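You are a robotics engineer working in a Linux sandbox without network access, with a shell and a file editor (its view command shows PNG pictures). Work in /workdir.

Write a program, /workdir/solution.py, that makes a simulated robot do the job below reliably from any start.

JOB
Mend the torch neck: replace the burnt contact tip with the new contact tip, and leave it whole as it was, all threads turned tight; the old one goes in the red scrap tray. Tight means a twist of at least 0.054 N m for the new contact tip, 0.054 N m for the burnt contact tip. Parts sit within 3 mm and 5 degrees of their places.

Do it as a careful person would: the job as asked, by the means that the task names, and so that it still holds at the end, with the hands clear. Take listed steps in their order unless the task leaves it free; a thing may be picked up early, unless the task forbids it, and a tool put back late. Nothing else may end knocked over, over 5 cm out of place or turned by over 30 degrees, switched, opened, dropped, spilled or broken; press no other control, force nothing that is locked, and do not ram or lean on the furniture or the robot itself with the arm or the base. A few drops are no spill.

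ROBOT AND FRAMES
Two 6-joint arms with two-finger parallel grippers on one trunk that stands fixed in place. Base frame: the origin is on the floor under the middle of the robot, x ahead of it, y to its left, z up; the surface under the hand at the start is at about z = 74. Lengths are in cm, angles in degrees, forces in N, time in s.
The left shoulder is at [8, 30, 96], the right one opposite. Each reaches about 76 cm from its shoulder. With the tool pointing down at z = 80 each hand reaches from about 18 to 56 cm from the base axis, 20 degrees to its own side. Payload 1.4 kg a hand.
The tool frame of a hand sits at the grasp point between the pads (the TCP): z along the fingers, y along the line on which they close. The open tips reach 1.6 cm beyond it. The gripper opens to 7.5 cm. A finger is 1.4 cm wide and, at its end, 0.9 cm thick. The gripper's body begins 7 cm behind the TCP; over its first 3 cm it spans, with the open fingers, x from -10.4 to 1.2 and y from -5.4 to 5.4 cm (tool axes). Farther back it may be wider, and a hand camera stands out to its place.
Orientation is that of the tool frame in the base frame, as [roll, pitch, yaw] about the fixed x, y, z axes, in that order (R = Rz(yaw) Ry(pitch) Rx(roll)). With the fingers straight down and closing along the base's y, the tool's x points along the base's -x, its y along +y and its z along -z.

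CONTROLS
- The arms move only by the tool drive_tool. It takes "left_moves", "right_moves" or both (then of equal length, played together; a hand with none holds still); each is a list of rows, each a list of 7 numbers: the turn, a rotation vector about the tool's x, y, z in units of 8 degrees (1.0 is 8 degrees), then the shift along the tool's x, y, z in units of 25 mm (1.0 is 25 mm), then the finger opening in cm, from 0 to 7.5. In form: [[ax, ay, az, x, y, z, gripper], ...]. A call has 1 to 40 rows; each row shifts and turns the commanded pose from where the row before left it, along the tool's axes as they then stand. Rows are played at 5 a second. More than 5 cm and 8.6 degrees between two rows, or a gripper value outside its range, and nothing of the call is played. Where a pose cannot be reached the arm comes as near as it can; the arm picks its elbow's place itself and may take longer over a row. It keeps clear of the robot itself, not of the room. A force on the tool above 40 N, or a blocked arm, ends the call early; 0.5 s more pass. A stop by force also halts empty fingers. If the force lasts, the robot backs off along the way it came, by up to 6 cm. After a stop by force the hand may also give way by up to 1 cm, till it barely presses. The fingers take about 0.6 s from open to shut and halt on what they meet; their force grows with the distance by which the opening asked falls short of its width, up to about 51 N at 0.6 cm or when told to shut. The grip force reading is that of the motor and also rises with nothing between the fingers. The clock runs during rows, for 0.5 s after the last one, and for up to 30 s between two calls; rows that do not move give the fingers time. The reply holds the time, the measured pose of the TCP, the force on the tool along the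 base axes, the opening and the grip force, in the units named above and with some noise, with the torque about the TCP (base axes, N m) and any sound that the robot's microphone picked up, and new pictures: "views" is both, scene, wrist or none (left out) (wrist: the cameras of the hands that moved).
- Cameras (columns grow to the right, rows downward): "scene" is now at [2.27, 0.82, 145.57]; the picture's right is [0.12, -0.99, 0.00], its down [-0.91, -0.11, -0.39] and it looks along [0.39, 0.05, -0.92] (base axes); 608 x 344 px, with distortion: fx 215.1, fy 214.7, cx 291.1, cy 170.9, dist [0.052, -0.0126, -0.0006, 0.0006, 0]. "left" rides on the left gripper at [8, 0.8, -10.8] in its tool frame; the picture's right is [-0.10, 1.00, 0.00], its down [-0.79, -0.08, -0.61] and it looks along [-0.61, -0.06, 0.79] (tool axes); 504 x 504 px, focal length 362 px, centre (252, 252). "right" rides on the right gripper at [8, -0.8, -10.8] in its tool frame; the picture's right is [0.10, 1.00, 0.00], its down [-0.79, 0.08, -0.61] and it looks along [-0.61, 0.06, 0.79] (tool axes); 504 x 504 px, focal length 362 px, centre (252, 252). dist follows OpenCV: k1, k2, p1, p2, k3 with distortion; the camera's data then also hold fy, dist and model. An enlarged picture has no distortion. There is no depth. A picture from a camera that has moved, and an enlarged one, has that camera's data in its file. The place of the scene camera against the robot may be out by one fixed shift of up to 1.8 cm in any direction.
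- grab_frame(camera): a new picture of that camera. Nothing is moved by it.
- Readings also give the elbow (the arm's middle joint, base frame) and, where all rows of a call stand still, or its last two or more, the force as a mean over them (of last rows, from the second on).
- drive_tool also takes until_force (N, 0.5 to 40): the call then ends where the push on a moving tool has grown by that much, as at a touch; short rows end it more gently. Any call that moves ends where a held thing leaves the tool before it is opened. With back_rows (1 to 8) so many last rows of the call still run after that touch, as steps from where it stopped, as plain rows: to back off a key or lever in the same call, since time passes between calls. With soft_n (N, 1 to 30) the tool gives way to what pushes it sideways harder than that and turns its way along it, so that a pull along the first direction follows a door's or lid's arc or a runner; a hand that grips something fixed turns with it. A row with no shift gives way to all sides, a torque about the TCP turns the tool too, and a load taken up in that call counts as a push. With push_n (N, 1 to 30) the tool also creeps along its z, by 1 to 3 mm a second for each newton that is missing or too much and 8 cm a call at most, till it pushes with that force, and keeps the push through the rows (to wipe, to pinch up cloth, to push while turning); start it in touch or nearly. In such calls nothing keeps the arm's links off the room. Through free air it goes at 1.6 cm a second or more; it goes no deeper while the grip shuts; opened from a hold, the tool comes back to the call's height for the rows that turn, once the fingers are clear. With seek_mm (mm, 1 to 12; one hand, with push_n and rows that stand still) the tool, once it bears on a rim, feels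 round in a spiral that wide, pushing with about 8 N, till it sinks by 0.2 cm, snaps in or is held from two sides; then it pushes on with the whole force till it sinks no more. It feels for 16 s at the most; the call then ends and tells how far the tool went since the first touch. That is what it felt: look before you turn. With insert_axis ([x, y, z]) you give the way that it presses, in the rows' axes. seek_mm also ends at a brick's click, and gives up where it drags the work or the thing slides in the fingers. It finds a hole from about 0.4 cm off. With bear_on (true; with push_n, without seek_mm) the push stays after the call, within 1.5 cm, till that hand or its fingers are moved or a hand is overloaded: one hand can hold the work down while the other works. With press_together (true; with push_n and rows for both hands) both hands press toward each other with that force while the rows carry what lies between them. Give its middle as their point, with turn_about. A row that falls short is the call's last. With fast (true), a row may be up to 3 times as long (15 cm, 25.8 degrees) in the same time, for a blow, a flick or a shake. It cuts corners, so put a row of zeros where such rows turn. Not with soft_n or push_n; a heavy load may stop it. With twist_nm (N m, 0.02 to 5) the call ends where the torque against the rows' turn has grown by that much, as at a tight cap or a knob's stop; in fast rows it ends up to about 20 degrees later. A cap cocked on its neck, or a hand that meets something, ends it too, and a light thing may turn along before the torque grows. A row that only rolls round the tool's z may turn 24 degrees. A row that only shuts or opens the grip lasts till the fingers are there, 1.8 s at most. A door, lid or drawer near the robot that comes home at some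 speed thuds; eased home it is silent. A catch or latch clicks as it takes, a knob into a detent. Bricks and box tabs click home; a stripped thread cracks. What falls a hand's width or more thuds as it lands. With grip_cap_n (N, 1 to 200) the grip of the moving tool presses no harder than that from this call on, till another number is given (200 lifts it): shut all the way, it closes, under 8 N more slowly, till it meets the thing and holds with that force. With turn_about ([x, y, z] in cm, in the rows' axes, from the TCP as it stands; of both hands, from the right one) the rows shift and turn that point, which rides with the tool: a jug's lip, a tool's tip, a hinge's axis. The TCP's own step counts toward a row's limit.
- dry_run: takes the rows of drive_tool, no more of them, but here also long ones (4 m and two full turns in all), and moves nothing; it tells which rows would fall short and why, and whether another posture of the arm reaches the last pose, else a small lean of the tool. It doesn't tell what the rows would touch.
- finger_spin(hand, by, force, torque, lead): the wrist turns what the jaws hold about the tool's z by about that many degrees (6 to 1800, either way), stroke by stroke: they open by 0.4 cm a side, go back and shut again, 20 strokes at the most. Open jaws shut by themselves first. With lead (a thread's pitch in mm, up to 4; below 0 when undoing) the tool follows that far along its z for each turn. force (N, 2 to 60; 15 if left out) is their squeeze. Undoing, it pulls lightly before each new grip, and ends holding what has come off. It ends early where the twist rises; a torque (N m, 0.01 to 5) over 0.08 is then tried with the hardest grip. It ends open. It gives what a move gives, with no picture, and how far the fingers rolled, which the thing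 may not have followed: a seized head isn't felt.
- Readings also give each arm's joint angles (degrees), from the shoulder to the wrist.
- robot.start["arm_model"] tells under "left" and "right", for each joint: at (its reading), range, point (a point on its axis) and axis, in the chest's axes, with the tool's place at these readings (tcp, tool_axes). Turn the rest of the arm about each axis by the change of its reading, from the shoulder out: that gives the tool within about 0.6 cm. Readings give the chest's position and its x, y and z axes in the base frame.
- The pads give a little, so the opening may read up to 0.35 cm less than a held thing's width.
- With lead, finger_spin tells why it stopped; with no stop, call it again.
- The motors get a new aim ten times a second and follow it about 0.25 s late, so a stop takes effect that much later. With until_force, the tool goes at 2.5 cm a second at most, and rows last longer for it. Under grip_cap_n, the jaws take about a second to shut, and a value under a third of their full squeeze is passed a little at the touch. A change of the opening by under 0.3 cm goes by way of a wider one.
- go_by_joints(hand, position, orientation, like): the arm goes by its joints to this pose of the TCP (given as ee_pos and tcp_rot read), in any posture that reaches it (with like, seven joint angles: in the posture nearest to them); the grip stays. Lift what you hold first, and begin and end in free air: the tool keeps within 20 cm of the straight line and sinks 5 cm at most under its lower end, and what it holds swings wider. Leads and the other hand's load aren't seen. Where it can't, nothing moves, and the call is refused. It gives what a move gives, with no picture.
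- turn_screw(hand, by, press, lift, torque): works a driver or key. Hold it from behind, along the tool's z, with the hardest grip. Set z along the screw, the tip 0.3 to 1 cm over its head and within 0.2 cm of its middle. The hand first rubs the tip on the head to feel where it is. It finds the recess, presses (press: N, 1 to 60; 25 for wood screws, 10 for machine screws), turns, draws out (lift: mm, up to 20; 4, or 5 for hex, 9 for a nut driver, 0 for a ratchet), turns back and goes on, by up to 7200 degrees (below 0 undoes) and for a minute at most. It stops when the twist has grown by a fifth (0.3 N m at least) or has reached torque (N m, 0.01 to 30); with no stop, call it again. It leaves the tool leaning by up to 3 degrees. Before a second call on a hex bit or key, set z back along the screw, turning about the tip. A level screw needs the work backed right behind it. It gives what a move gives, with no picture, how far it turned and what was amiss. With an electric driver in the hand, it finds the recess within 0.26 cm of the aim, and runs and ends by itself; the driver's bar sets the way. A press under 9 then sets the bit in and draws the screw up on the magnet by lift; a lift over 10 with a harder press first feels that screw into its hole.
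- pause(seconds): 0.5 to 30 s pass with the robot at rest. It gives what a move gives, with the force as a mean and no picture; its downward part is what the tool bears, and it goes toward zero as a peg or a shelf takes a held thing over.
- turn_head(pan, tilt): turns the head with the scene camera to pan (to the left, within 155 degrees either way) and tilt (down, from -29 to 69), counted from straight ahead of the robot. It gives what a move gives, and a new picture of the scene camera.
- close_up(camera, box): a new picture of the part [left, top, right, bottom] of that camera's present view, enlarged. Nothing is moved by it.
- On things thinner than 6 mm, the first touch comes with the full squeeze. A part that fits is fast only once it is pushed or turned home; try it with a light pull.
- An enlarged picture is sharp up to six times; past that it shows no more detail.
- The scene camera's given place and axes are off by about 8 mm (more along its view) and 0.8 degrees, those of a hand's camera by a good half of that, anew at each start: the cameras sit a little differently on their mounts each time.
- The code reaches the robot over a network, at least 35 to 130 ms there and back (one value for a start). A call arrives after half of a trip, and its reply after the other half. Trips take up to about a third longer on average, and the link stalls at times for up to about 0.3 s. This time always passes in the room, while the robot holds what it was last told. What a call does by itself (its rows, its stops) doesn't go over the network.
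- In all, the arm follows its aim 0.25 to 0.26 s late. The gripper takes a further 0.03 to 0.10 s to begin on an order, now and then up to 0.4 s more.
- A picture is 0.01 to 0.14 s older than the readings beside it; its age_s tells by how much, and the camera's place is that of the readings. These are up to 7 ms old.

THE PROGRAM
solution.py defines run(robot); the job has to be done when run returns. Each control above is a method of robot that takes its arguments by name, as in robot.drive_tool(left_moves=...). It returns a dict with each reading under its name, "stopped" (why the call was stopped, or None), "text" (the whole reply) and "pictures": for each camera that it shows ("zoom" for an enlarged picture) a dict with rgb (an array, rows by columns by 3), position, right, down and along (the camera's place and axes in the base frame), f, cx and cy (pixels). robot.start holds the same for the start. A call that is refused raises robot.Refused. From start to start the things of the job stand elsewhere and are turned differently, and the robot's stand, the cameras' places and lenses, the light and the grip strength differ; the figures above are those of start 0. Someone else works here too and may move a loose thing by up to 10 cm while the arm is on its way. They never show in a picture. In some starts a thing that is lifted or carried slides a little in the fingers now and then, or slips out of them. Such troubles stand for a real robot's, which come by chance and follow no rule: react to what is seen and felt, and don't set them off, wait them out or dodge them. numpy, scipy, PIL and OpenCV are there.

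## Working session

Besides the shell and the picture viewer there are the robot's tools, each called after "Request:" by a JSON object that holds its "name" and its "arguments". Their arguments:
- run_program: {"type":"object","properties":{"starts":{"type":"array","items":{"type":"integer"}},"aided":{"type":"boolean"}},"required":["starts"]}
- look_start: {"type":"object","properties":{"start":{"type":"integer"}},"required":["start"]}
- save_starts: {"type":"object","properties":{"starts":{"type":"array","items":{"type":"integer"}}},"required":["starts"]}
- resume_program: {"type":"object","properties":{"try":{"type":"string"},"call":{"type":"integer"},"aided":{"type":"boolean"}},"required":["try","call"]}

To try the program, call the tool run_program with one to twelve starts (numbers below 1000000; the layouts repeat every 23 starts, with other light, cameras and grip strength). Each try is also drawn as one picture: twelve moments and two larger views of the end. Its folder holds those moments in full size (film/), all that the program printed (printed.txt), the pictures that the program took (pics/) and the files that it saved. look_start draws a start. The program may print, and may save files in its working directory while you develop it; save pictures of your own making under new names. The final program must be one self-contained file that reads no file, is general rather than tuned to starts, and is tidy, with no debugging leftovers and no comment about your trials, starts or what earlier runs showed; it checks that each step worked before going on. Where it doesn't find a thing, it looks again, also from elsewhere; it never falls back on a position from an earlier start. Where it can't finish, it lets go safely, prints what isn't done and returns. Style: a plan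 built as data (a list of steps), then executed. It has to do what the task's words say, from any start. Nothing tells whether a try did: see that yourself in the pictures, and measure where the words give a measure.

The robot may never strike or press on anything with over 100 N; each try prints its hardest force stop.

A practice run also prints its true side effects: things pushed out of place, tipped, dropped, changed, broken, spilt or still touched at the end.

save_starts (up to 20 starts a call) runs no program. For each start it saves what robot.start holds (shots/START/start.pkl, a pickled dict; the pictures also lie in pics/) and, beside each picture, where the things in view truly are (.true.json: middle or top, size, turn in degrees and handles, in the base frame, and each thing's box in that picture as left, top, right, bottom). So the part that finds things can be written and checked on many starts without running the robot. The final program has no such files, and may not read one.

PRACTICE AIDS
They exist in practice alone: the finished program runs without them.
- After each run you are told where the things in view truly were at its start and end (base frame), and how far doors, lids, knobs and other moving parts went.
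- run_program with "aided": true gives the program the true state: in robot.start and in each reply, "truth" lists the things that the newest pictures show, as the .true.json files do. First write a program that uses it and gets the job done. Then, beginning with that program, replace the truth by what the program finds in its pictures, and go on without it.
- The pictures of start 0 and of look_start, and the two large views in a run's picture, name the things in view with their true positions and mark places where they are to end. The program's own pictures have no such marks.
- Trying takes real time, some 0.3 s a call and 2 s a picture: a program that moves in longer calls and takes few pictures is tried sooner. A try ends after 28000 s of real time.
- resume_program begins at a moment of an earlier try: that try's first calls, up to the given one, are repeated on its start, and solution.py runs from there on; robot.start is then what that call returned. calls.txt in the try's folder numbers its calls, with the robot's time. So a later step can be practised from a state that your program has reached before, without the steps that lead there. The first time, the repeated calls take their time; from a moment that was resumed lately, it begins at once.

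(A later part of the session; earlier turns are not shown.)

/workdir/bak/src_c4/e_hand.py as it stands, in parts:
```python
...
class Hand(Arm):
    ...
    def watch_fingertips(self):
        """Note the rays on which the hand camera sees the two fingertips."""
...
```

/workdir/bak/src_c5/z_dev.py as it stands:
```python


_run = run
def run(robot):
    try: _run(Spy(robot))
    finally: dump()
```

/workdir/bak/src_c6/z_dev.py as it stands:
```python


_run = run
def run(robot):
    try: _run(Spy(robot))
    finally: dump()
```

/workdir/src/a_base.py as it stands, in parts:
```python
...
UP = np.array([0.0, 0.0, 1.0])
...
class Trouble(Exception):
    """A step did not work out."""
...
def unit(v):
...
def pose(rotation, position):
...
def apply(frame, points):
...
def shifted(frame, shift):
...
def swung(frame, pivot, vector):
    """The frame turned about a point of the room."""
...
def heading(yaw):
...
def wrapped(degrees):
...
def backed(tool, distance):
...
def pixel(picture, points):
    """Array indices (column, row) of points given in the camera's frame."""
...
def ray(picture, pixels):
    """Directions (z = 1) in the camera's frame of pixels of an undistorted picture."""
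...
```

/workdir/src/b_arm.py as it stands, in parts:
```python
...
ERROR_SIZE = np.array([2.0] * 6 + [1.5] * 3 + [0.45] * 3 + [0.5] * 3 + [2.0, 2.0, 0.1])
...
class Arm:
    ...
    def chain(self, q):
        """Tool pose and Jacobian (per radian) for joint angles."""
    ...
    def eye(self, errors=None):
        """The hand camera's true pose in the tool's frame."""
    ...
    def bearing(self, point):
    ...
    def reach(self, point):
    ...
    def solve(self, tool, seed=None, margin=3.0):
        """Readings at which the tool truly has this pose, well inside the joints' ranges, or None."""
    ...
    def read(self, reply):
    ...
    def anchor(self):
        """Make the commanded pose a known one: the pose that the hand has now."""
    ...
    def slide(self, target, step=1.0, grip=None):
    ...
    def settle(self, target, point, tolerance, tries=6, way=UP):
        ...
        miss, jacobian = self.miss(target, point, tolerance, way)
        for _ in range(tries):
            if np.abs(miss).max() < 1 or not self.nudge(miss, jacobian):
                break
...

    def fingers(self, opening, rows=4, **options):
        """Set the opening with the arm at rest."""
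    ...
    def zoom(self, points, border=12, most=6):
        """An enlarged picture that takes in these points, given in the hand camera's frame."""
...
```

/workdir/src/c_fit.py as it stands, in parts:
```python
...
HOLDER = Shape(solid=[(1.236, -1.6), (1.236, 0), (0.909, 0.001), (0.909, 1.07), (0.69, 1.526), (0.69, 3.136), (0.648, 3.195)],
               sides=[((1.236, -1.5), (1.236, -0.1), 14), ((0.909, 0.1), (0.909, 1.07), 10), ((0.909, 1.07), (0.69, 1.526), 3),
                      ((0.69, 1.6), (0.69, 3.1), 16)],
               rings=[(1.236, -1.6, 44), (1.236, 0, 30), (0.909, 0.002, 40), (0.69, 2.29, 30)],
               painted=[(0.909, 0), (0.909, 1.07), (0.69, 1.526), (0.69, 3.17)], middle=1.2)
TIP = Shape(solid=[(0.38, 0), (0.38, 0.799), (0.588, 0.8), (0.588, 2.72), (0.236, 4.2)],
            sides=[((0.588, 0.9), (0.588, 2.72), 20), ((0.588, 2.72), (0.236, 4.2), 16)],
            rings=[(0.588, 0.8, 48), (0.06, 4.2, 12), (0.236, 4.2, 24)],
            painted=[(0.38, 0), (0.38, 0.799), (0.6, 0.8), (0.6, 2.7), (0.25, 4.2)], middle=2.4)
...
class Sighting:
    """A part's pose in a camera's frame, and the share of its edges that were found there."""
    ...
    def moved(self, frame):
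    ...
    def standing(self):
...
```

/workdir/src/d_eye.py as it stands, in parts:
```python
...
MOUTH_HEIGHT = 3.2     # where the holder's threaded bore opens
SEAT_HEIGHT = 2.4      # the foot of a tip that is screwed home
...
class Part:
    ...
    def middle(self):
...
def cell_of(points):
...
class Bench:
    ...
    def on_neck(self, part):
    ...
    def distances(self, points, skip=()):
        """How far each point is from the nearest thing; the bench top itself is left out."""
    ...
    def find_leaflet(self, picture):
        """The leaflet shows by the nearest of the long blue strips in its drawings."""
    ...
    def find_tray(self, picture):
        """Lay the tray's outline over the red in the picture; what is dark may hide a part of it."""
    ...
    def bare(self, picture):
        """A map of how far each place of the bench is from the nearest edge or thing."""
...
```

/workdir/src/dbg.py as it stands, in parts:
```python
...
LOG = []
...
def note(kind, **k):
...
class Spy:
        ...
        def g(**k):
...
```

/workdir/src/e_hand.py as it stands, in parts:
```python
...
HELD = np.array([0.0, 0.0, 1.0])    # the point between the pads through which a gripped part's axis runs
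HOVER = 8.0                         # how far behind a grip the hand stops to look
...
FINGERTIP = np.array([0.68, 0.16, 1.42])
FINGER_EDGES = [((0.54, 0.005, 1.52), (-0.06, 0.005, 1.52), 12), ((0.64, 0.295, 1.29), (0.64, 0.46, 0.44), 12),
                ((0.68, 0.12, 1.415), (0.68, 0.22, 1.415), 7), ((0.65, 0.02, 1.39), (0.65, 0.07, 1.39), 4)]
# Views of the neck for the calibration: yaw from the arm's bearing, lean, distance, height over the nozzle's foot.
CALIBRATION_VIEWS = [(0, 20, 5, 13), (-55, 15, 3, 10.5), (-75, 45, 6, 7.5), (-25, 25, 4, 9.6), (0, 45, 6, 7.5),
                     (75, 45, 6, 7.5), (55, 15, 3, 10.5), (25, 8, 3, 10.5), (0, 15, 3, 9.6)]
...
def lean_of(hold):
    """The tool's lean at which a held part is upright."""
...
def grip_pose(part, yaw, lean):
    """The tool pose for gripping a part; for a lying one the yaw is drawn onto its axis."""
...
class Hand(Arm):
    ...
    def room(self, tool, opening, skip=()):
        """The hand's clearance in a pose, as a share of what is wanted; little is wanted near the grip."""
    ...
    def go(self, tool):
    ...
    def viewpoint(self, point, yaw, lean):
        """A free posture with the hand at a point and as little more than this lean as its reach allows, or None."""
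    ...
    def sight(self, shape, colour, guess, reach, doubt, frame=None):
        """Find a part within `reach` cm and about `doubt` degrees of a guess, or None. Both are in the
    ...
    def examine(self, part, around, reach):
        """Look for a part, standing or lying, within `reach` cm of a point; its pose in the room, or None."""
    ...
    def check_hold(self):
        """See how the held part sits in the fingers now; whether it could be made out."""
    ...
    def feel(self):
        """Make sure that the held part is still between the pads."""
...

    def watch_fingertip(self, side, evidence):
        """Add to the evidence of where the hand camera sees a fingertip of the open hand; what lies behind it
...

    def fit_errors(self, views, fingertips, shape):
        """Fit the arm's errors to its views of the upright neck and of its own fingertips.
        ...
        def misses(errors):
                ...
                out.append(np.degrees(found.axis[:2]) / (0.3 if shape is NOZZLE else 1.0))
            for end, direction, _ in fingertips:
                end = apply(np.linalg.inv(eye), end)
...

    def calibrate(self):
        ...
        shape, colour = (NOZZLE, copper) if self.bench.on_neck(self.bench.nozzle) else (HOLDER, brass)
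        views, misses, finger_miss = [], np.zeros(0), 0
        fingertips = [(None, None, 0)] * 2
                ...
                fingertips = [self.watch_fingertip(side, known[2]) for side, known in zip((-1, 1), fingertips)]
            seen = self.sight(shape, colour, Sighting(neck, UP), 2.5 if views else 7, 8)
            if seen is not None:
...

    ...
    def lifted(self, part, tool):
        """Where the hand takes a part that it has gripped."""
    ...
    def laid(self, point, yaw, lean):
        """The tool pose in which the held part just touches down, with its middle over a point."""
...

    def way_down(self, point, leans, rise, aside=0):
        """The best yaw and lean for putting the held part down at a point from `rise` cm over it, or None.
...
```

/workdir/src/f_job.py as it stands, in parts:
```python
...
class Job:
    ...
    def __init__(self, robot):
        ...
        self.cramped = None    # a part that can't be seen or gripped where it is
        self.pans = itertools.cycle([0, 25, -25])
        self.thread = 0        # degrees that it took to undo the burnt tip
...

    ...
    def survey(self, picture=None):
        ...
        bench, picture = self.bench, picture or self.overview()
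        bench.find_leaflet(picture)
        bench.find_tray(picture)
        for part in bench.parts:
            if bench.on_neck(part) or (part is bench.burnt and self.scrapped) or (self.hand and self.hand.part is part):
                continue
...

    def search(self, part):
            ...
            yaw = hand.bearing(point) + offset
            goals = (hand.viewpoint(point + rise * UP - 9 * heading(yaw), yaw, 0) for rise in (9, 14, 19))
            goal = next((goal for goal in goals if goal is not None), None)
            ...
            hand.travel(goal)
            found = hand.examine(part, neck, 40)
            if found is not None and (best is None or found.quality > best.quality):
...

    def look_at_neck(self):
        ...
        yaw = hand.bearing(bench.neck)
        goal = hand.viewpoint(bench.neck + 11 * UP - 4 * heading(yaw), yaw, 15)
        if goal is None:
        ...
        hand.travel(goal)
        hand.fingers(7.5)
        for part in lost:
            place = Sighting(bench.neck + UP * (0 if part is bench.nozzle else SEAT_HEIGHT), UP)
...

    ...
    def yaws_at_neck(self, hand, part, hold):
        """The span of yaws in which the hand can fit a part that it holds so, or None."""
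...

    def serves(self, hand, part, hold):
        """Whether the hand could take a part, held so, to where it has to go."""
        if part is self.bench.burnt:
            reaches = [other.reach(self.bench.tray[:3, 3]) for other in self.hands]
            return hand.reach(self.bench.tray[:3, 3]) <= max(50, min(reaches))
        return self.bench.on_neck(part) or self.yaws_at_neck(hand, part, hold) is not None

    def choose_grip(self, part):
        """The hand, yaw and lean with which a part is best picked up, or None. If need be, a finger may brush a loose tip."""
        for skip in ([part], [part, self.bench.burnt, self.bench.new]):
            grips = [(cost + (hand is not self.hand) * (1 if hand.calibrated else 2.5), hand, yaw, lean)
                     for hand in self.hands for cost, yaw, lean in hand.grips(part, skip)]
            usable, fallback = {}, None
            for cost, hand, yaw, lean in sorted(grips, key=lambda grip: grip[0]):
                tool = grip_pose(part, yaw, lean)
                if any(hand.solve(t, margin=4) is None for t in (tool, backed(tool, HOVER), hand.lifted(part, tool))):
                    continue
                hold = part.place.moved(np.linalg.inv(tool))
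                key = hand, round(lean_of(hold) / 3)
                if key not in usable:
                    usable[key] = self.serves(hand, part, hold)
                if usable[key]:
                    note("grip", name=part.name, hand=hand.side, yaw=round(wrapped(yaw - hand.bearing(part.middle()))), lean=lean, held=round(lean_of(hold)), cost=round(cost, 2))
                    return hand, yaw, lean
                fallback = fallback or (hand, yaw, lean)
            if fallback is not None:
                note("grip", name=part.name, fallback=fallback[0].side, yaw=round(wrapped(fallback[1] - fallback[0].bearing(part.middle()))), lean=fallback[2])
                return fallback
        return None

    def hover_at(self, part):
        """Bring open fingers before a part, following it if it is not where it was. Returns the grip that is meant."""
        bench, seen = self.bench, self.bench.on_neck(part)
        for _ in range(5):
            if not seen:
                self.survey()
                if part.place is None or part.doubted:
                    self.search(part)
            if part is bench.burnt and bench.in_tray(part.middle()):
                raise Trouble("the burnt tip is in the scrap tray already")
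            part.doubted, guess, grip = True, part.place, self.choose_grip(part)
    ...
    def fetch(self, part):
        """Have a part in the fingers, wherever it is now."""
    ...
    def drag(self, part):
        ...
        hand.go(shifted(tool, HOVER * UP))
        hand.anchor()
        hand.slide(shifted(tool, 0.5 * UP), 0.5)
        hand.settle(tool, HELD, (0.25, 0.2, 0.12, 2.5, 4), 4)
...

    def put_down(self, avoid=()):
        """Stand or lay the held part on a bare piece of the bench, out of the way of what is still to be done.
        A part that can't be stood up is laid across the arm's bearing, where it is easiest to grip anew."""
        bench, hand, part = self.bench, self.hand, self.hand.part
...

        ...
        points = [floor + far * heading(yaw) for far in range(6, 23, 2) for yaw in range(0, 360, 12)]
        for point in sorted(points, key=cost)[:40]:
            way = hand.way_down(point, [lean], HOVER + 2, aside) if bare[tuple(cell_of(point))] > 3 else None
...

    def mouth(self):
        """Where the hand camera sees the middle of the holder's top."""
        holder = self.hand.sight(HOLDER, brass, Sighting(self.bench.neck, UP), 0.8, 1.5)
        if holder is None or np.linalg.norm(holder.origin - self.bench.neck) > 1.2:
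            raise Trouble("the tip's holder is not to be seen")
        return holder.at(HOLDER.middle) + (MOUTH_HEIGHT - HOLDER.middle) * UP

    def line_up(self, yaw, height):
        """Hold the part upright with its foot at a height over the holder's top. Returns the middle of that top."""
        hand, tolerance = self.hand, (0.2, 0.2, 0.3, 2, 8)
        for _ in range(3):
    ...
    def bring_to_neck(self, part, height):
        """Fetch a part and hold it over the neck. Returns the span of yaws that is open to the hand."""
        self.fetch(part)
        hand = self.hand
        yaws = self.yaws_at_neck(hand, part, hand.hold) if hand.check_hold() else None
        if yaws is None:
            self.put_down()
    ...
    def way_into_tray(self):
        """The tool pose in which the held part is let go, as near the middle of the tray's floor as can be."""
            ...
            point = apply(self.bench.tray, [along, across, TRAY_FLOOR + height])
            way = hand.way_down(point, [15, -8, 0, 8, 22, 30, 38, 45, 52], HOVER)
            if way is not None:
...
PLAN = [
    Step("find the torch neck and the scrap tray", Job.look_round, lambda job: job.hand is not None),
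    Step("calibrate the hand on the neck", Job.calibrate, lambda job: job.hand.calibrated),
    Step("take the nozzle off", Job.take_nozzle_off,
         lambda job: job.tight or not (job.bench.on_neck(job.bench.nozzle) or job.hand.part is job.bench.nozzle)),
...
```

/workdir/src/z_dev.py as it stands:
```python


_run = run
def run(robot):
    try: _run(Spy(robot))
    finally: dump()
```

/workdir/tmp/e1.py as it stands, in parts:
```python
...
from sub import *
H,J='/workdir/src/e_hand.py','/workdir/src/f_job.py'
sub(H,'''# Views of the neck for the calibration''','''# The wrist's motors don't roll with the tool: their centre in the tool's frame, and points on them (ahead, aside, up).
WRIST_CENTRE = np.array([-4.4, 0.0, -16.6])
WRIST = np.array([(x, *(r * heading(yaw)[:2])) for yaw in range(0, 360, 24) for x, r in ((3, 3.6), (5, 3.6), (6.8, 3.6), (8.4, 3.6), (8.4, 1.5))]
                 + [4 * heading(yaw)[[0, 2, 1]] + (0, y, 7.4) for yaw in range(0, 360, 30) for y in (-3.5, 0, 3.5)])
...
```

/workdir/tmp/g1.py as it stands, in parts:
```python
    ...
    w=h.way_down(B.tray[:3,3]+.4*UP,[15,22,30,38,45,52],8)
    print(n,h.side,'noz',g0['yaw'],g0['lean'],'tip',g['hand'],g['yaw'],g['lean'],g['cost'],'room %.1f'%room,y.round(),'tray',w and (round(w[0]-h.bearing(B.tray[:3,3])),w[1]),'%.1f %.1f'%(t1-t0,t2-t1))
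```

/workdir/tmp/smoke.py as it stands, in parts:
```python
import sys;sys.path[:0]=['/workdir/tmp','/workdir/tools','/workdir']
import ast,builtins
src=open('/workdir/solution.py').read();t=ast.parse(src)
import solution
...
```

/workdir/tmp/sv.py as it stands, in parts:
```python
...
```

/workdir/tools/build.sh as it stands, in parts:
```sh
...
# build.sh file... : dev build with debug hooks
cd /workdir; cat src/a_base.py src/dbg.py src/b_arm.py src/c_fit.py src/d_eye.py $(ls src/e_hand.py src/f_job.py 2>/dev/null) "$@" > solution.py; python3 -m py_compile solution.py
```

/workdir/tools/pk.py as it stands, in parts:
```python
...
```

```bash
cd /workdir; sed -i "s#H,J='/workdir/src/e_hand.py','/workdir/src/f_job.py'#H,J='e_hand.py','f_job.py'#" tmp/e1.py; cat >> tmp/e1.py <<'E'
between(H,'''    def watch_fingertip(self''','''    def fit_errors(self''','''    def watch_fingertips(self, evidence):
        """Each fingertip of the open hand in the tool's frame, and the ray along which the hand camera sees it.
        The evidence adds up from view to view, since only what lies behind the fingers changes."""
        fingertips = []
        for side in (-1, 1):
            in_tool = pose(np.diag([1, side, 1]), [0, side * 3.75, 0])
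            finger = np.linalg.inv(self.mount) @ in_tool
            picture = self.zoom(apply(finger, FINGERTIP), most=4.5)
            down, right = np.gradient(cv2.GaussianBlur(picture["rgb"].astype(np.float32), (0, 0), 1.1), axis=(0, 1))
            size = len(down)
            for a, b, count in FINGER_EDGES:
                points = pixel(picture, apply(finger, np.linspace(a, b, count))) - pixel(picture, apply(finger, FINGERTIP))
                x, y = unit(points[-1] - points[0]).tolist()
                edge = np.linalg.norm(down * x - right * y, axis=2) - np.linalg.norm(right * x + down * y, axis=2)
                edge = np.pad(np.log1p(np.maximum(edge, 0) / 2), size)
                for column, row in np.rint(points).astype(int) + size:
                    evidence[side] += edge[row:row + size, column:column + size]
            at = np.unravel_index(np.argmax(evidence[side]), (size, size))
            note("fingertip", side_=side, at=at, top=evidence[side].max())
            fingertips.append((apply(in_tool, FINGERTIP), ray(picture, at[::-1])))
        return fingertips

''')
sub(H,"for end, direction, _ in fingertips:","for end, direction in fingertips:")
between(H,'''        views, misses, finger_miss = [], np.zeros(0), 0''','''            seen = self.sight(shape, colour, Sighting(neck, UP), 2.5''','''        views, misses, finger_miss, evidence = [], np.zeros(0), 0, {-1: 0, 1: 0}
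        self.errors = np.zeros(len(ERROR_SIZE))
        self.fingers(7.5)
        fingertips = self.watch_fingertips(evidence)
        for offset, lean, distance, height in CALIBRATION_VIEWS:
            yaw = self.bearing(neck) + offset
            if not self.look_from(neck + UP * (height if views else max(height, 13)) - distance * heading(yaw), yaw, lean):
                continue
            if len(views) < 4 or finger_miss > 4:
                fingertips = self.watch_fingertips(evidence)
''')
between(H,'''    def way_down(self''',None,'''    def ways_down(self, point, leans, rise, aside=0):
        """The yaws and leans for putting the held part down at a point from `rise` cm over it, the best first.
        The yaw is to be about `aside` degrees off the arm's bearing."""
        choices = itertools.product(range(-90, 91, 15), leans)
        for offset, lean in sorted(choices, key=lambda choice: abs(abs(choice[0]) - aside) + 2 * abs(choice[1] - leans[0])):
            yaw = self.bearing(point) + offset
            tool = self.laid(point, yaw, lean)
            tools = [tool, shifted(tool, 5 * UP), shifted(tool, rise * UP), backed(tool, 5), backed(tool, rise)]
            if all(self.room(t, self.opening + 2) > 0.9 and self.solve(t) is not None for t in tools):
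                yield yaw, lean
''')
between(J,'''            goals = (hand.viewpoint(point + rise''','''            found = hand.examine(part, neck, 40)''','''            if not any(hand.look_from(point + rise * UP - 9 * heading(yaw), yaw, 0) for rise in (9, 14, 19)):
                continue
''')
between(J,'''        goal = hand.viewpoint(bench.neck + 11''','''        hand.fingers(7.5)
        for part in lost''','''        if not hand.look_from(bench.neck + 11 * UP - 4 * heading(yaw), yaw, 15):
            return
''')
sub(J,"way = hand.way_down(point, [15, -8, 0, 8, 22, 30, 38, 45, 52], HOVER)","way = next(hand.ways_down(point, [15, -8, 0, 8, 22, 30, 38, 45, 52], HOVER), None)")
between(J,'''    def serves(self''','''    def hover_at(self''','''    def serves(self, hand, part, hold):
        """Whether the hand could take a part, held so, to where it has to go."""
        if part is self.bench.burnt:
            reaches = [other.reach(self.bench.tray[:3, 3]) for other in self.hands]
            return hand.reach(self.bench.tray[:3, 3]) <= max(50, min(reaches))
        if self.bench.on_neck(part):
            return True
        key = hand, part, round(lean_of(hold) / 3)
        if key not in self.serving:
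            self.serving[key] = self.yaws_at_neck(hand, part, hold) is not None
        return self.serving[key]

    def grips(self, part, skip):
        """The grips (hand, yaw, lean) within reach that touch only the parts in `skip`, the best first,
        each with whether it serves."""
        grips = [(cost + (hand is not self.hand) * (1 if hand.calibrated else 2.5), hand, yaw, lean)
                 for hand in self.hands for cost, yaw, lean in hand.grips(part, skip)]
        for _, hand, yaw, lean in sorted(grips, key=lambda grip: grip[0]):
            tool = grip_pose(part, yaw, lean)
            if all(hand.solve(t, margin=4) is not None for t in (tool, backed(tool, HOVER), hand.lifted(part, tool))):
                yield (hand, yaw, lean), self.serves(hand, part, part.place.moved(np.linalg.inv(tool)))

    def choose_grip(self, part):
        """The hand, yaw and lean with which a part is best picked up, or None. If need be, a finger may brush a loose tip."""
        for skip in ([part], [part, self.bench.burnt, self.bench.new]):
            fallback = None
            for grip, serves in self.grips(part, skip):
                if serves:
                    note("grip", name=part.name, hand=grip[0].side, yaw=round(wrapped(grip[1] - grip[0].bearing(part.middle()))), lean=grip[2])
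                    return grip
                fallback = fallback or grip
            if fallback is not None:
                note("grip", name=part.name, fallback=fallback[0].side, yaw=round(wrapped(fallback[1] - fallback[0].bearing(part.middle()))), lean=fallback[2])
                return fallback
        return None

    def handy(self, part, place):
        """Whether there would be a grip that serves if the held part came to rest at a place, or a little askew of it."""
        def works(degrees):
            part.place = place.moved(swung(np.eye(4), place.at(part.shape.middle), UP * math.radians(degrees)))
            found = any(serves for _, serves in self.grips(part, [part]))
            part.place = None
            return found
        return works(0) if place.standing() else works(-10) and works(10)

''')
sub(J,'''        self.pans = itertools''','''        self.serving = {}      # which holds are known to serve at the neck, with the bench as it is now
        self.offers = 0        # how often the held part has been brought to the neck
        self.pans = itertools''')
sub(J,'''        bench.find_leaflet(picture)
        bench.find_tray(picture)
''','''        bench.find_leaflet(picture)
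        bench.find_tray(picture)
        self.serving = {}
''')
between(J,'''        for point in sorted(points, key=cost)[:40]:''','''        hand.anchor()
        hand.slide(shifted(target, UP), 0.7)''','''        points = [point for point in sorted(points, key=cost)[:60] if bare[tuple(cell_of(point))] > 3]
        ways = ((point, *way) for point in points for way in hand.ways_down(point, [lean], HOVER + 2, aside))
        first = next(ways, None)
        if first is None:
            raise Trouble("there is no room on the bench for the %s" % part.name)
        ways = itertools.islice(itertools.chain([first], ways), 150)
        point, yaw, lean = next((way for way in ways if self.handy(part, hand.hold.moved(hand.laid(*way)))), first)
        note("put_down", point=point, yaw=round(yaw - hand.bearing(point)), lean=round(lean), bare=round(bare[tuple(cell_of(point))], 1), first=point is first[0])
        hand.go(shifted(hand.laid(point, yaw, lean), 4 * UP))
        hand.feel()
        if part is not bench.burnt and hand.check_hold():
            lean += wrapped(4 * (lean_of(hand.hold) - lean)) / 4
        target = hand.laid(point, yaw, lean)
''')
sub(J,'''        """Stand or lay the held part on a bare piece of the bench, out of the way of what is still to be done.
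        A part that can't be stood up is laid across the arm's bearing, where it is easiest to grip anew."""''','''        """Stand or lay the held part on a bare piece of the bench, out of the way of what is still to be done
        and so that it can be gripped anew. A part that can't be stood up is best laid across the arm's bearing."""''')
between(J,'''    def mouth(self):''','''    def line_up(self''','''    def mouth(self):
        """Where the hand camera sees the middle of the holder's top; if that is out of view, a tip in it tells."""
        neck, marks = self.bench.neck, [(HOLDER, brass, 0)] + [(TIP, copper, SEAT_HEIGHT)] * self.tight
        for shape, colour, height in marks:
            found = self.hand.sight(shape, colour, Sighting(neck + height * UP, UP), 0.8, 1.5)
            if found is not None and np.linalg.norm(found.origin - neck - height * UP) < 1.2:
                return found.at(shape.middle) + (MOUTH_HEIGHT - height - shape.middle) * UP
        raise Trouble("the tip's holder is not to be seen")

''')
sub(J,'''        self.fetch(part)
        hand = self.hand
        yaws = self.yaws_at_neck(hand, part, hand.hold) if hand.check_hold() else None
''','''        self.offers = self.offers + 1 if self.hand.part is part else 1
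        self.fetch(part)
        hand = self.hand
        yaws = self.yaws_at_neck(hand, part, hand.hold) if hand.check_hold() and self.offers <= 3 else None
''')
E
python3 tmp/e1.py && bash tools/build.sh src/z_dev.py && cd tmp && python3 smoke.py && time python3 mock.py | tail -5
```

```text
undefined set()
attrs {'astype', 'T', 'tolist'}
unused ['state', 'truth'] []
ok
Done: the new tip is tight, the nozzle is on, and the burnt tip is in the scrap tray.
149 calls
dragged to [-7.52 -8.04 -9.81]
dragged to [ 2.44 -5.62 -9.16]
moved to [-10.    -0.    -9.89]
real	0m53.382s
user	0m52.848s
sys	0m0.748s
```

```bash
cd /workdir; cat > tmp/f1.py <<'E'
import sys;sys.path.insert(0,'/workdir/tmp')
from rj import *
for run,cs in (('032_start0',(69,70,71,73)),('032_start7',(527,528,530,532)),('034_start13',(484,486,491,511,516))):
  for c in cs:
    J,B,L,_=rebuild(run,c);h=J.hand;T=h.tool();B.new.place=Sighting(B.neck+2.4*UP,UP)
    print(run,c,B.distances(h.wrist(T)).min().round(2),round(h.room(T,3),2))
E
python3 tmp/f1.py; cat > tmp/g2.py <<'E'
from g1 import *
for n in range(23):
    J,B=mkjob(n);t0=time.time();h=J.hand
    B.nozzle.place=Sighting(B.neck,UP);J.choose_grip(B.nozzle);g0=LOG[-1];B.nozzle.place=None
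    hh,yaw,lean=J.choose_grip(B.new);g=LOG[-1];t2=time.time()
    hold=B.new.place.moved(np.linalg.inv(grip_pose(B.new,yaw,lean)));y=np.array(J.yaws_at_neck(hh,B.new,hold))-hh.bearing(B.neck)
    room=min(hh.room(backed(grip_pose(B.new,yaw,lean),b),3.4,[B.new]) for b in (0,2,4,6,8))
    h.part=B.burnt;h.hold=Sighting(HELD+1.5*np.array([.26,0,.966]),-np.array([.26,0,.966]));h.opening=1.1
    try: J.way_into_tray();w=LOG[-1];w=(w['yaw'],w['lean'],w['along'],w['height'])
    except Exception as e: w=repr(e)
    print(n,h.side,'noz',g0['yaw'],g0['lean'],'tip',g.get('hand'),g['yaw'],g['lean'],'room %.1f'%room,y.round(),'tray',w)
E
python3 tmp/g2.py
```

```text
032_start0 69 0.41 0.27
032_start0 70 0.37 0.24
032_start0 71 0.37 0.25
032_start0 73 4.93 1.28
032_start7 527 1.09 0.73
032_start7 528 0.37 0.25
032_start7 530 0.12 0.08
032_start7 532 1.34 0.41
034_start13 484 3.79 1.62
034_start13 486 0.3 0.2
034_start13 491 0.28 0.19
034_start13 511 -0.38 -0.26
034_start13 516 -0.39 -0.26
0 right noz 0 15 tip right 0 15 room 1.0 [-60.  60.] tray (0, 15, 0, 0.3)
1 right noz 0 15 tip right -30 15 room 1.9 [-60.  60.] tray (0, 22, 0, 0.3)
2 left noz 0 15 tip left 60 45 room 1.1 [-60.  60.] tray (0, 15, 0, 0.3)
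3 left noz 0 15 tip left 0 30 room 1.6 [-60.  60.] tray (-15, 15, 0, 0.3)
4 left noz 0 22 tip left -60 38 room 1.5 [-60.  60.] tray (0, 30, 0, 0.3)
5 right noz 0 15 tip right 0 15 room 4.9 [-60.  60.] tray (0, 22, 0, 0.3)
6 right noz 0 15 tip right 0 15 room 1.7 [-60.  60.] tray (0, 15, 0, 0.3)
7 right noz 0 15 tip right 15 15 room 1.5 [-60.  60.] tray (0, 15, 0, 0.3)
8 left noz 0 15 tip right 30 45 room 0.8 [-59.  61.] tray (-15, 8, 0, 0.3)
9 right noz 0 15 tip right 15 52 room 0.6 [-59.  61.] tray (0, 22, 0, 0.3)
10 right noz 0 15 tip right 0 45 room 0.8 [-60.  60.] tray (0, 30, 0, 0.3)
11 left noz 0 15 tip left 0 15 room 1.5 [-60.  60.] tray (-75, 15, 0, 0.3)
12 right noz 0 15 tip right 15 15 room 4.6 [-60.  60.] tray (0, 8, 0, 0.3)
13 right noz 0 15 tip right 0 15 room 3.4 [-60.  60.] tray (0, 15, 0, 0.3)
14 left noz 0 15 tip left -30 15 room 0.9 [-60.  60.] tray (-30, 15, 0, 0.3)
15 right noz 0 15 tip right 30 45 room 1.2 [-60.  60.] tray (0, 15, 0, 0.3)
16 right noz 0 15 tip right 60 45 room 1.2 [-59.  61.] tray (0, 15, 0, 0.3)
17 left noz 0 15 tip left 15 15 room 0.7 [-60.  60.] tray (0, 0, 0, 0.3)
18 left noz 0 15 tip left 60 38 room 1.2 [-60.  60.] tray (0, 15, 0, 0.3)
19 left noz 0 15 tip left 30 15 room 0.7 [-60.  60.] tray (0, 0, 0, 0.3)
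20 right noz 0 15 tip right 15 30 room 1.4 [-60.  60.] tray (0, 15, 0, 0.3)
21 right noz 0 15 tip right 15 45 room 1.3 [-60.  60.] tray (0, 30, 0, 0.3)
22 right noz 0 15 tip right 15 15 room 1.2 [-60.  60.] tray (0, 15, 0, 0.3)
```

```bash
cd /workdir; python3 - <<'E'
import sys;sys.path.insert(0,'/workdir/tools')
from sub import *
between('e_hand.py','WRIST = np.array','# Views of the neck','''WRIST = np.array([(x, *(radius * heading(yaw)[:2])) for yaw in range(0, 360, 20)
                  for x, radius in ((3, 4.3), (5, 4.3), (7, 4.3), (9, 4.3), (9, 2))]
                 + [4.5 * heading(yaw)[[0, 2, 1]] + (0, y, 7.4) for yaw in range(0, 360, 30) for y in (-4, 0, 4)])
''')
sub('b_arm.py','''        for _ in range(tries):
            if np.abs(miss)''','''        for _ in range(tries):
            if np.abs(miss)''')
E
cat > src/head.py <<'E'
"""Replace the burnt contact tip of a torch neck with the new one.

The job is the list PLAN at the end of this file. Each of its steps has an action and a test of whether it is done;
run() always takes the first step that is not done, so that after a slip or a miss it goes on from where things are.

The head camera finds the things on the bench. The hand camera, once calibrated on the neck, fits models of the
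turned parts to its pictures, and the joints are nudged against their friction till the part is where it should be.
Lengths are in cm, angles in degrees unless radians are named, and forces in N.
"""
E
cat > tools/final.sh <<'E'
#!/bin/bash
# final.sh : the finished program, without the notes
cd /workdir; cat src/head.py src/a_base.py src/b_arm.py src/c_fit.py src/d_eye.py src/e_hand.py src/f_job.py | grep -vE '^\s*note\(' | python3 -c "
import sys,re
s=re.sub(r'\n{4,}','\n\n\n',sys.stdin.read()).rstrip()+'\n'
open('solution.py','w').write(s)"; python3 -m py_compile solution.py; grep -n "note(" solution.py; wc solution.py
E
bash tools/final.sh; cat tmp/smoke.py; cd tmp; python3 smoke.py; awk 'length>130{c++} END{print c" long lines"}' ../solution.py
```

```text
  1945  12414 100367 solution.py
import sys;sys.path[:0]=['/workdir/tmp','/workdir/tools','/workdir']
import ast,builtins
src=open('/workdir/solution.py').read();t=ast.parse(src)
import solution
# crude undefined-name and attribute check
defined=set(dir(builtins))|set(vars(solution))
for n in ast.walk(t):
    if isinstance(n,ast.Name) and isinstance(n.ctx,ast.Store): defined.add(n.id)
    if isinstance(n,ast.arg): defined.add(n.arg)
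    if isinstance(n,ast.FunctionDef): defined.add(n.name)
    if isinstance(n,ast.ExceptHandler): defined.add(n.name)
print('undefined',{n.id for n in ast.walk(t) if isinstance(n,ast.Name) and n.id not in defined})
attrs={n.name for n in ast.walk(t) if isinstance(n,ast.FunctionDef)}|{n.attr for n in ast.walk(t) if isinstance(n,ast.Attribute) and isinstance(n.ctx,ast.Store)}
print('attrs',{n.attr for n in ast.walk(t) if isinstance(n,ast.Attribute) and n.attr not in attrs and (isinstance(n.value,ast.Name) and n.value.id in('self','hand','bench','part','job','burnt','new','nozzle','Job') or isinstance(n.value,ast.Attribute) and n.value.attr in('hand','bench','part'))})
used={n.id for n in ast.walk(t) if isinstance(n,ast.Name) and isinstance(n.ctx,ast.Load)}|{n.attr for n in ast.walk(t) if isinstance(n,ast.Attribute) and isinstance(n.ctx,ast.Load)}
print('unused',[n.name for n in ast.walk(t) if isinstance(n,(ast.FunctionDef,ast.ClassDef)) and n.name not in used and not n.name.startswith('__')],[x.id for n in t.body if isinstance(n,ast.Assign) for y in n.targets for x in ast.walk(y) if isinstance(x,ast.Name) and x.id not in used])
from off import *
solution.Job(fake(0));print('ok')
undefined set()
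attrs {'astype', 'T', 'tolist'}
unused ['run'] []
ok
1 long lines
```

```bash
cd /workdir; bash tools/build.sh src/z_dev.py && cd tmp && python3 smoke.py && python3 mock.py | tail -5; python3 g2.py | cut -c1-90
```

```text
undefined set()
attrs {'T', 'astype', 'tolist'}
unused ['state', 'truth'] []
ok
Done: the new tip is tight, the nozzle is on, and the burnt tip is in the scrap tray.
149 calls
dragged to [-7.52 -8.04 -9.81]
dragged to [ 2.44 -5.62 -9.16]
moved to [-10.    -0.    -9.89]
Traceback (most recent call last):
  File "/workdir/tmp/g2.py", line 1, in <module>
    from g1 import *
  File "/workdir/tmp/g1.py", line 2, in <module>
    from sv import *
  File "/workdir/tmp/sv.py", line 2, in <module>
    from pk import *;from off import *
    ^^^^^^^^^^^^^^^^
ModuleNotFoundError: No module named 'pk'
```

Request:
{"name": "run_program", "arguments": {"starts": [100,101,102,103,104,105,106,107,108,109,110,111]}}

```text
start 100: the program ran to its end; ended at 943 s after 455 calls; force stops 0; side effects: none; picture: runs/035_start100/film.png
truly, at the start (base frame, cm): new contact tip middle [38.5, -1.2, 76.1], turned 35.0 degrees; gas nozzle middle [39.9, 2.0, 87.9], turned -90.0 degrees; red scrap tray top [29.4, 21.0, 74.4], turned 90.0 degrees; red scrap tray middle [29.4, 21.0, 75.4], turned -90.0 degrees; blue plug middle [39.8, 55.1, 74.7], turned 0.0 degrees; yellow plug middle [32.0, 55.5, 74.7], turned 0.0 degrees; red plug middle [35.9, 57.7, 74.7], turned 0.0 degrees; leaflet middle [67.0, 3.0, 87.3], turned -71.0 degrees
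truly, at the end (base frame, cm): new contact tip middle [39.9, 2.0, 88.9], turned 68.0 degrees; gas nozzle middle [39.9, 2.0, 87.9], turned -130.0 degrees; burnt contact tip middle [30.5, 18.8, 75.0], turned 46.0 degrees; red scrap tray top [29.4, 21.0, 74.4], turned 90.0 degrees; green plug middle [24.2, 54.7, 74.7], turned 0.0 degrees; yellow plug middle [32.0, 55.5, 74.7], turned 0.0 degrees; black plug middle [28.1, 57.1, 74.7], turned 0.0 degrees; blue plug middle [39.8, 55.1, 74.7], turned 0.0 degrees; red plug middle [35.9, 57.7, 74.7], turned 0.0 degrees; red scrap tray middle [29.4, 21.0, 75.4], turned -90.0 degrees
Done: the new tip is tight, the nozzle is on, and the burnt tip is in the scrap tray.

start 101: the program ran to its end; ended at 871 s after 418 calls; force stops 0; side effects: none; picture: runs/035_start101/film.png
truly, at the start (base frame, cm): new contact tip middle [43.5, -4.9, 76.1], turned 59.0 degrees; gas nozzle middle [44.9, -3.0, 87.9], turned -90.0 degrees; red scrap tray top [34.4, 16.0, 74.4], turned 90.0 degrees; red scrap tray middle [34.4, 16.0, 75.4], turned -90.0 degrees; yellow plug middle [37.0, 50.5, 74.7], turned 0.0 degrees; blue plug middle [44.8, 50.1, 74.7], turned 0.0 degrees; green plug middle [29.2, 49.7, 74.7], turned 0.0 degrees; red plug middle [40.9, 52.7, 74.7], turned 0.0 degrees; black plug middle [33.1, 52.1, 74.7], turned 0.0 degrees; leaflet middle [73.2, -12.7, 87.3], turned -96.0 degrees
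truly, at the end (base frame, cm): new contact tip middle [44.9, -3.0, 88.9], turned 107.0 degrees; gas nozzle middle [44.9, -3.0, 87.9], turned -89.0 degrees; burnt contact tip middle [35.2, 17.3, 76.5], turned -15.0 degrees; red scrap tray top [34.4, 16.0, 74.4], turned 90.0 degrees; green plug middle [29.2, 49.7, 74.7], turned 0.0 degrees; black plug middle [33.1, 52.1, 74.7], turned 0.0 degrees; yellow plug middle [37.0, 50.5, 74.7], turned 0.0 degrees; red plug middle [40.9, 52.7, 74.7], turned 0.0 degrees; blue plug middle [44.8, 50.1, 74.7], turned 0.0 degrees; red scrap tray middle [34.4, 16.0, 75.4], turned -90.0 degrees
Done: the new tip is tight, the nozzle is on, and the burnt tip is in the scrap tray.

start 102: the program ran to its end; ended at 920 s after 410 calls; force stops 0; side effects: none; picture: runs/035_start102/film.png
truly, at the start (base frame, cm): new contact tip middle [40.4, -13.8, 76.1], turned -81.0 degrees; gas nozzle middle [43.8, -12.7, 87.9], turned -135.0 degrees; red scrap tray top [49.8, 8.2, 74.4], turned 45.0 degrees; leaflet middle [61.4, -24.8, 87.3], turned -119.0 degrees; red scrap tray middle [49.8, 8.2, 75.4], turned -135.0 degrees; green plug middle [69.9, 35.6, 74.7], turned -45.0 degrees; black plug middle [74.4, 34.6, 74.7], turned -45.0 degrees; yellow plug middle [76.0, 30.7, 74.7], turned -45.0 degrees; red plug middle [80.3, 29.5, 74.7], turned -45.0 degrees; blue plug middle [81.2, 24.9, 74.7], turned -45.0 degrees
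truly, at the end (base frame, cm): new contact tip middle [43.8, -12.7, 88.9], turned -42.0 degrees; gas nozzle middle [43.7, -12.7, 87.9], turned -117.0 degrees; burnt contact tip middle [49.5, 7.9, 75.0], turned -50.0 degrees; red scrap tray top [49.8, 8.2, 74.4], turned 45.0 degrees; leaflet middle [61.4, -24.8, 87.3], turned -119.0 degrees; red scrap tray middle [49.8, 8.2, 75.4], turned -135.0 degrees
Trouble: there is no way to grip the new tip where it is
Done: the new tip is tight, the nozzle is on, and the burnt tip is in the scrap tray.

start 103: the program ran to its end; ended at 846 s after 395 calls; force stops 0; side effects: none; picture: runs/035_start103/film.png
truly, at the start (base frame, cm): new contact tip middle [29.6, -0.5, 76.1], turned -91.0 degrees; gas nozzle middle [34.9, 7.0, 87.9], turned -90.0 degrees; red scrap tray top [24.4, 26.0, 74.4], turned 90.0 degrees; red scrap tray middle [24.4, 26.0, 75.4], turned -90.0 degrees; leaflet middle [65.6, 14.1, 87.3], turned -92.0 degrees; green plug middle [19.2, 59.7, 74.7], turned 0.0 degrees; black plug middle [23.1, 62.1, 74.7], turned 0.0 degrees
truly, at the end (base frame, cm): new contact tip middle [34.9, 7.0, 88.9], turned -15.0 degrees; gas nozzle middle [34.9, 7.0, 87.9], turned -91.0 degrees; burnt contact tip middle [23.6, 24.9, 76.5], turned -85.0 degrees; red scrap tray top [24.4, 26.0, 74.4], turned 90.0 degrees; red scrap tray middle [24.4, 26.0, 75.4], turned -90.0 degrees; blue plug middle [34.8, 60.1, 74.7], turned 0.0 degrees; yellow plug middle [27.0, 60.5, 74.7], turned 0.0 degrees; green plug middle [19.2, 59.7, 74.7], turned 0.0 degrees; red plug middle [30.9, 62.7, 74.7], turned 0.0 degrees; black plug middle [23.1, 62.1, 74.7], turned 0.0 degrees
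Done: the new tip is tight, the nozzle is on, and the burnt tip is in the scrap tray.

start 104: the program ran to its end; ended at 1000 s after 481 calls; force stops 0; side effects: none; picture: runs/035_start104/film.png
truly, at the start (base frame, cm): gas nozzle middle [39.9, -3.0, 87.9], turned -90.0 degrees; red scrap tray top [30.1, -12.9, 74.4], turned -14.0 degrees; red scrap tray middle [30.1, -12.9, 75.4], turned 166.0 degrees; blue plug middle [39.8, 50.1, 74.7], turned 0.0 degrees; yellow plug middle [32.0, 50.5, 74.7], turned 0.0 degrees; red plug middle [35.9, 52.7, 74.7], turned 0.0 degrees; leaflet middle [65.5, -4.0, 87.3], turned -69.0 degrees
truly, at the end (base frame, cm): new contact tip middle [39.9, -3.0, 88.9], turned -24.0 degrees; gas nozzle middle [39.9, -3.0, 87.9], turned -89.0 degrees; red scrap tray top [30.1, -12.9, 74.4], turned -14.0 degrees; yellow plug middle [32.0, 50.5, 74.7], turned 0.0 degrees; green plug middle [24.2, 49.7, 74.7], turned 0.0 degrees; black plug middle [28.1, 52.1, 74.7], turned 0.0 degrees; blue plug middle [39.8, 50.1, 74.7], turned 0.0 degrees; red plug middle [35.9, 52.7, 74.7], turned 0.0 degrees; red scrap tray middle [30.1, -12.9, 75.4], turned 166.0 degrees
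Trouble: the right arm stopped: stopped in row 9 (right hand): the held thing left the tool; the commanded pose is now the measured one
Trouble: the new tip has to be gripped anew
Done: the new tip is tight, the nozzle is on, and the burnt tip is in the scrap tray.

start 105: the program ran to its end; ended at 830 s after 401 calls; force stops 0; side effects: none; picture: runs/035_start105/film.png
truly, at the start (base frame, cm): new contact tip middle [34.3, -21.8, 76.1], turned -3.0 degrees; gas nozzle middle [39.9, -8.0, 87.9], turned -90.0 degrees; red scrap tray top [29.4, 11.0, 74.4], turned 90.0 degrees; blue plug middle [39.8, 45.1, 74.7], turned 0.0 degrees; yellow plug middle [32.0, 45.5, 74.7], turned 0.0 degrees; red plug middle [35.9, 47.7, 74.7], turned 0.0 degrees; black plug middle [28.1, 47.1, 74.7], turned 0.0 degrees; green plug middle [24.2, 44.7, 74.7], turned 0.0 degrees; red scrap tray middle [29.4, 11.0, 75.4], turned -90.0 degrees; leaflet middle [73.9, -1.3, 87.3], turned -97.0 degrees
truly, at the end (base frame, cm): new contact tip middle [39.9, -8.0, 88.9], turned 77.0 degrees; gas nozzle middle [39.9, -8.0, 87.9], turned -89.0 degrees; red scrap tray top [29.4, 11.0, 74.4], turned 90.0 degrees; yellow plug middle [32.0, 45.5, 74.7], turned 0.0 degrees; green plug middle [24.2, 44.7, 74.7], turned 0.0 degrees; black plug middle [28.1, 47.1, 74.7], turned 0.0 degrees; red plug middle [35.9, 47.7, 74.7], turned 0.0 degrees; blue plug middle [39.8, 45.1, 74.7], turned 0.0 degrees; red scrap tray middle [29.4, 11.0, 75.4], turned -90.0 degrees
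Done: the new tip is tight, the nozzle is on, and the burnt tip is in the scrap tray.

start 106: the program ran to its end; ended at 859 s after 392 calls; force stops 0; side effects: none; picture: runs/035_start106/film.png
truly, at the start (base frame, cm): new contact tip middle [38.1, -5.4, 76.1], turned -173.0 degrees; gas nozzle middle [39.9, 2.0, 87.9], turned -90.0 degrees; red scrap tray top [30.6, 4.4, 74.4], turned -84.0 degrees; red scrap tray middle [30.6, 4.4, 75.4], turned 96.0 degrees; leaflet middle [65.9, -5.8, 87.3], turned -92.0 degrees
truly, at the end (base frame, cm): new contact tip middle [39.9, 2.0, 88.9], turned -66.0 degrees; gas nozzle middle [39.9, 2.0, 87.9], turned -90.0 degrees; red scrap tray top [30.6, 4.4, 74.4], turned -84.0 degrees; yellow plug middle [32.0, 55.5, 74.7], turned 0.0 degrees; green plug middle [24.2, 54.7, 74.7], turned 0.0 degrees; black plug middle [28.1, 57.1, 74.7], turned 0.0 degrees; blue plug middle [39.8, 55.1, 74.7], turned 0.0 degrees; red plug middle [35.9, 57.7, 74.7], turned 0.0 degrees; red scrap tray middle [30.6, 4.4, 75.4], turned 96.0 degrees
Done: the new tip is tight, the nozzle is on, and the burnt tip is in the scrap tray.

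start 107: the program ran to its end; ended at 854 s after 396 calls; force stops 0; side effects: none; picture: runs/035_start107/film.png
truly, at the start (base frame, cm): new contact tip middle [43.5, -17.8, 76.1], turned -87.0 degrees; gas nozzle middle [44.9, -13.0, 87.9], turned -90.0 degrees; red scrap tray top [34.4, 6.0, 74.4], turned 90.0 degrees; yellow plug middle [37.0, 40.5, 74.7], turned 0.0 degrees; blue plug middle [44.8, 40.1, 74.7], turned 0.0 degrees; red plug middle [40.9, 42.7, 74.7], turned 0.0 degrees; black plug middle [33.1, 42.1, 74.7], turned 0.0 degrees; green plug middle [29.2, 39.7, 74.7], turned 0.0 degrees; red scrap tray middle [34.4, 6.0, 75.4], turned -90.0 degrees; leaflet middle [64.1, -1.1, 87.3], turned -94.0 degrees
truly, at the end (base frame, cm): new contact tip middle [44.9, -13.0, 88.9], turned -47.0 degrees; gas nozzle middle [44.9, -13.0, 87.9], turned -74.0 degrees; burnt contact tip middle [34.6, 6.3, 76.5], turned -118.0 degrees; red scrap tray top [34.4, 6.0, 74.4], turned 90.0 degrees; green plug middle [29.2, 39.7, 74.7], turned 0.0 degrees; black plug middle [33.1, 42.1, 74.7], turned 0.0 degrees; yellow plug middle [37.0, 40.5, 74.7], turned 0.0 degrees; red plug middle [40.9, 42.7, 74.7], turned 0.0 degrees; blue plug middle [44.8, 40.1, 74.7], turned 0.0 degrees; red scrap tray middle [34.4, 6.0, 75.4], turned -90.0 degrees
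Done: the new tip is tight, the nozzle is on, and the burnt tip is in the scrap tray.

start 108: the program ran to its end; ended at 833 s after 408 calls; force stops 0; side effects: none; picture: runs/035_start108/film.png
truly, at the start (base frame, cm): new contact tip middle [37.4, -17.4, 76.1], turned -164.0 degrees; gas nozzle middle [36.7, -12.7, 87.9], turned -135.0 degrees; red scrap tray top [42.7, 8.2, 74.4], turned 45.0 degrees; leaflet middle [54.5, -41.0, 87.3], turned -129.0 degrees; red scrap tray middle [42.7, 8.2, 75.4], turned -135.0 degrees; green plug middle [62.9, 35.6, 74.7], turned -45.0 degrees; black plug middle [67.3, 34.6, 74.7], turned -45.0 degrees; yellow plug middle [68.9, 30.7, 74.7], turned -45.0 degrees; red plug middle [73.3, 29.5, 74.7], turned -45.0 degrees; blue plug middle [74.2, 24.9, 74.7], turned -45.0 degrees
truly, at the end (base frame, cm): new contact tip middle [36.7, -12.7, 88.9], turned -133.0 degrees; gas nozzle middle [36.7, -12.7, 87.9], turned -149.0 degrees; burnt contact tip middle [43.8, 9.4, 76.5], turned -176.0 degrees; red scrap tray top [42.7, 8.2, 74.4], turned 45.0 degrees; leaflet middle [54.5, -41.0, 87.3], turned -129.0 degrees; green plug middle [62.9, 35.6, 74.7], turned -45.0 degrees; red scrap tray middle [42.7, 8.2, 75.4], turned -135.0 degrees; black plug middle [67.3, 34.6, 74.7], turned -45.0 degrees
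Done: the new tip is tight, the nozzle is on, and the burnt tip is in the scrap tray.

start 109: the program ran to its end; ended at 886 s after 416 calls; force stops 0; side effects: none; picture: runs/035_start109/film.png
truly, at the start (base frame, cm): gas nozzle middle [39.9, 7.0, 87.9], turned -90.0 degrees; red scrap tray top [29.4, 26.0, 74.4], turned 90.0 degrees; red scrap tray middle [29.4, 26.0, 75.4], turned -90.0 degrees; leaflet middle [63.3, -6.3, 87.3], turned -76.0 degrees
truly, at the end (base frame, cm): gas nozzle middle [39.9, 7.0, 87.9], turned -89.0 degrees; burnt contact tip middle [30.9, 26.0, 75.0], turned -95.0 degrees; red scrap tray top [29.4, 26.0, 74.4], turned 90.0 degrees; red scrap tray middle [29.4, 26.0, 75.4], turned -90.0 degrees; green plug middle [24.2, 59.7, 74.7], turned 0.0 degrees; yellow plug middle [32.0, 60.5, 74.7], turned 0.0 degrees; blue plug middle [39.8, 60.1, 74.7], turned 0.0 degrees; red plug middle [35.9, 62.7, 74.7], turned 0.0 degrees
Done: the new tip is tight, the nozzle is on, and the burnt tip is in the scrap tray.

start 110: the program ran to its end; ended at 893 s after 423 calls; force stops 0; side effects: none; picture: runs/035_start110/film.png
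truly, at the start (base frame, cm): new contact tip middle [43.0, -13.3, 76.1], turned -112.0 degrees; gas nozzle middle [44.9, 2.0, 87.9], turned -90.0 degrees; red scrap tray top [34.4, 21.0, 74.4], turned 90.0 degrees; red scrap tray middle [34.4, 21.0, 75.4], turned -90.0 degrees; blue plug middle [44.8, 55.1, 74.7], turned 0.0 degrees; leaflet middle [68.6, 2.4, 87.3], turned -98.0 degrees
truly, at the end (base frame, cm): new contact tip middle [44.9, 2.0, 88.9], turned -96.0 degrees; gas nozzle middle [44.9, 2.0, 87.9], turned -77.0 degrees; burnt contact tip middle [34.6, 21.0, 76.5], turned -19.0 degrees; red scrap tray top [34.4, 21.0, 74.4], turned 90.0 degrees; green plug middle [29.2, 54.7, 74.7], turned 0.0 degrees; yellow plug middle [37.0, 55.5, 74.7], turned 0.0 degrees; black plug middle [33.1, 57.1, 74.7], turned 0.0 degrees; red scrap tray middle [34.4, 21.0, 75.4], turned -90.0 degrees; red plug middle [40.9, 57.7, 74.7], turned 0.0 degrees
Done: the new tip is tight, the nozzle is on, and the burnt tip is in the scrap tray.

start 111: the program ran to its end; ended at 857 s after 405 calls; force stops 0; side effects: none; picture: runs/035_start111/film.png
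truly, at the start (base frame, cm): new contact tip middle [45.5, 3.6, 76.1], turned -174.0 degrees; gas nozzle middle [39.9, 7.0, 87.9], turned -90.0 degrees; red scrap tray top [29.4, 26.0, 74.4], turned 90.0 degrees; red scrap tray middle [29.4, 26.0, 75.4], turned -90.0 degrees; leaflet middle [61.8, 7.5, 87.3], turned -82.0 degrees; green plug middle [24.2, 59.7, 74.7], turned 0.0 degrees; black plug middle [28.1, 62.1, 74.7], turned 0.0 degrees
truly, at the end (base frame, cm): gas nozzle middle [39.9, 7.0, 87.9], turned -85.0 degrees; burnt contact tip middle [30.8, 25.8, 75.0], turned -96.0 degrees; red scrap tray top [29.4, 26.0, 74.4], turned 90.0 degrees; red scrap tray middle [29.4, 26.0, 75.4], turned -90.0 degrees; green plug middle [24.2, 59.7, 74.7], turned 0.0 degrees; black plug middle [28.1, 62.1, 74.7], turned 0.0 degrees; blue plug middle [39.8, 60.1, 74.7], turned 0.0 degrees; red plug middle [35.9, 62.7, 74.7], turned 0.0 degrees
Done: the new tip is tight, the nozzle is on, and the burnt tip is in the scrap tray.
```

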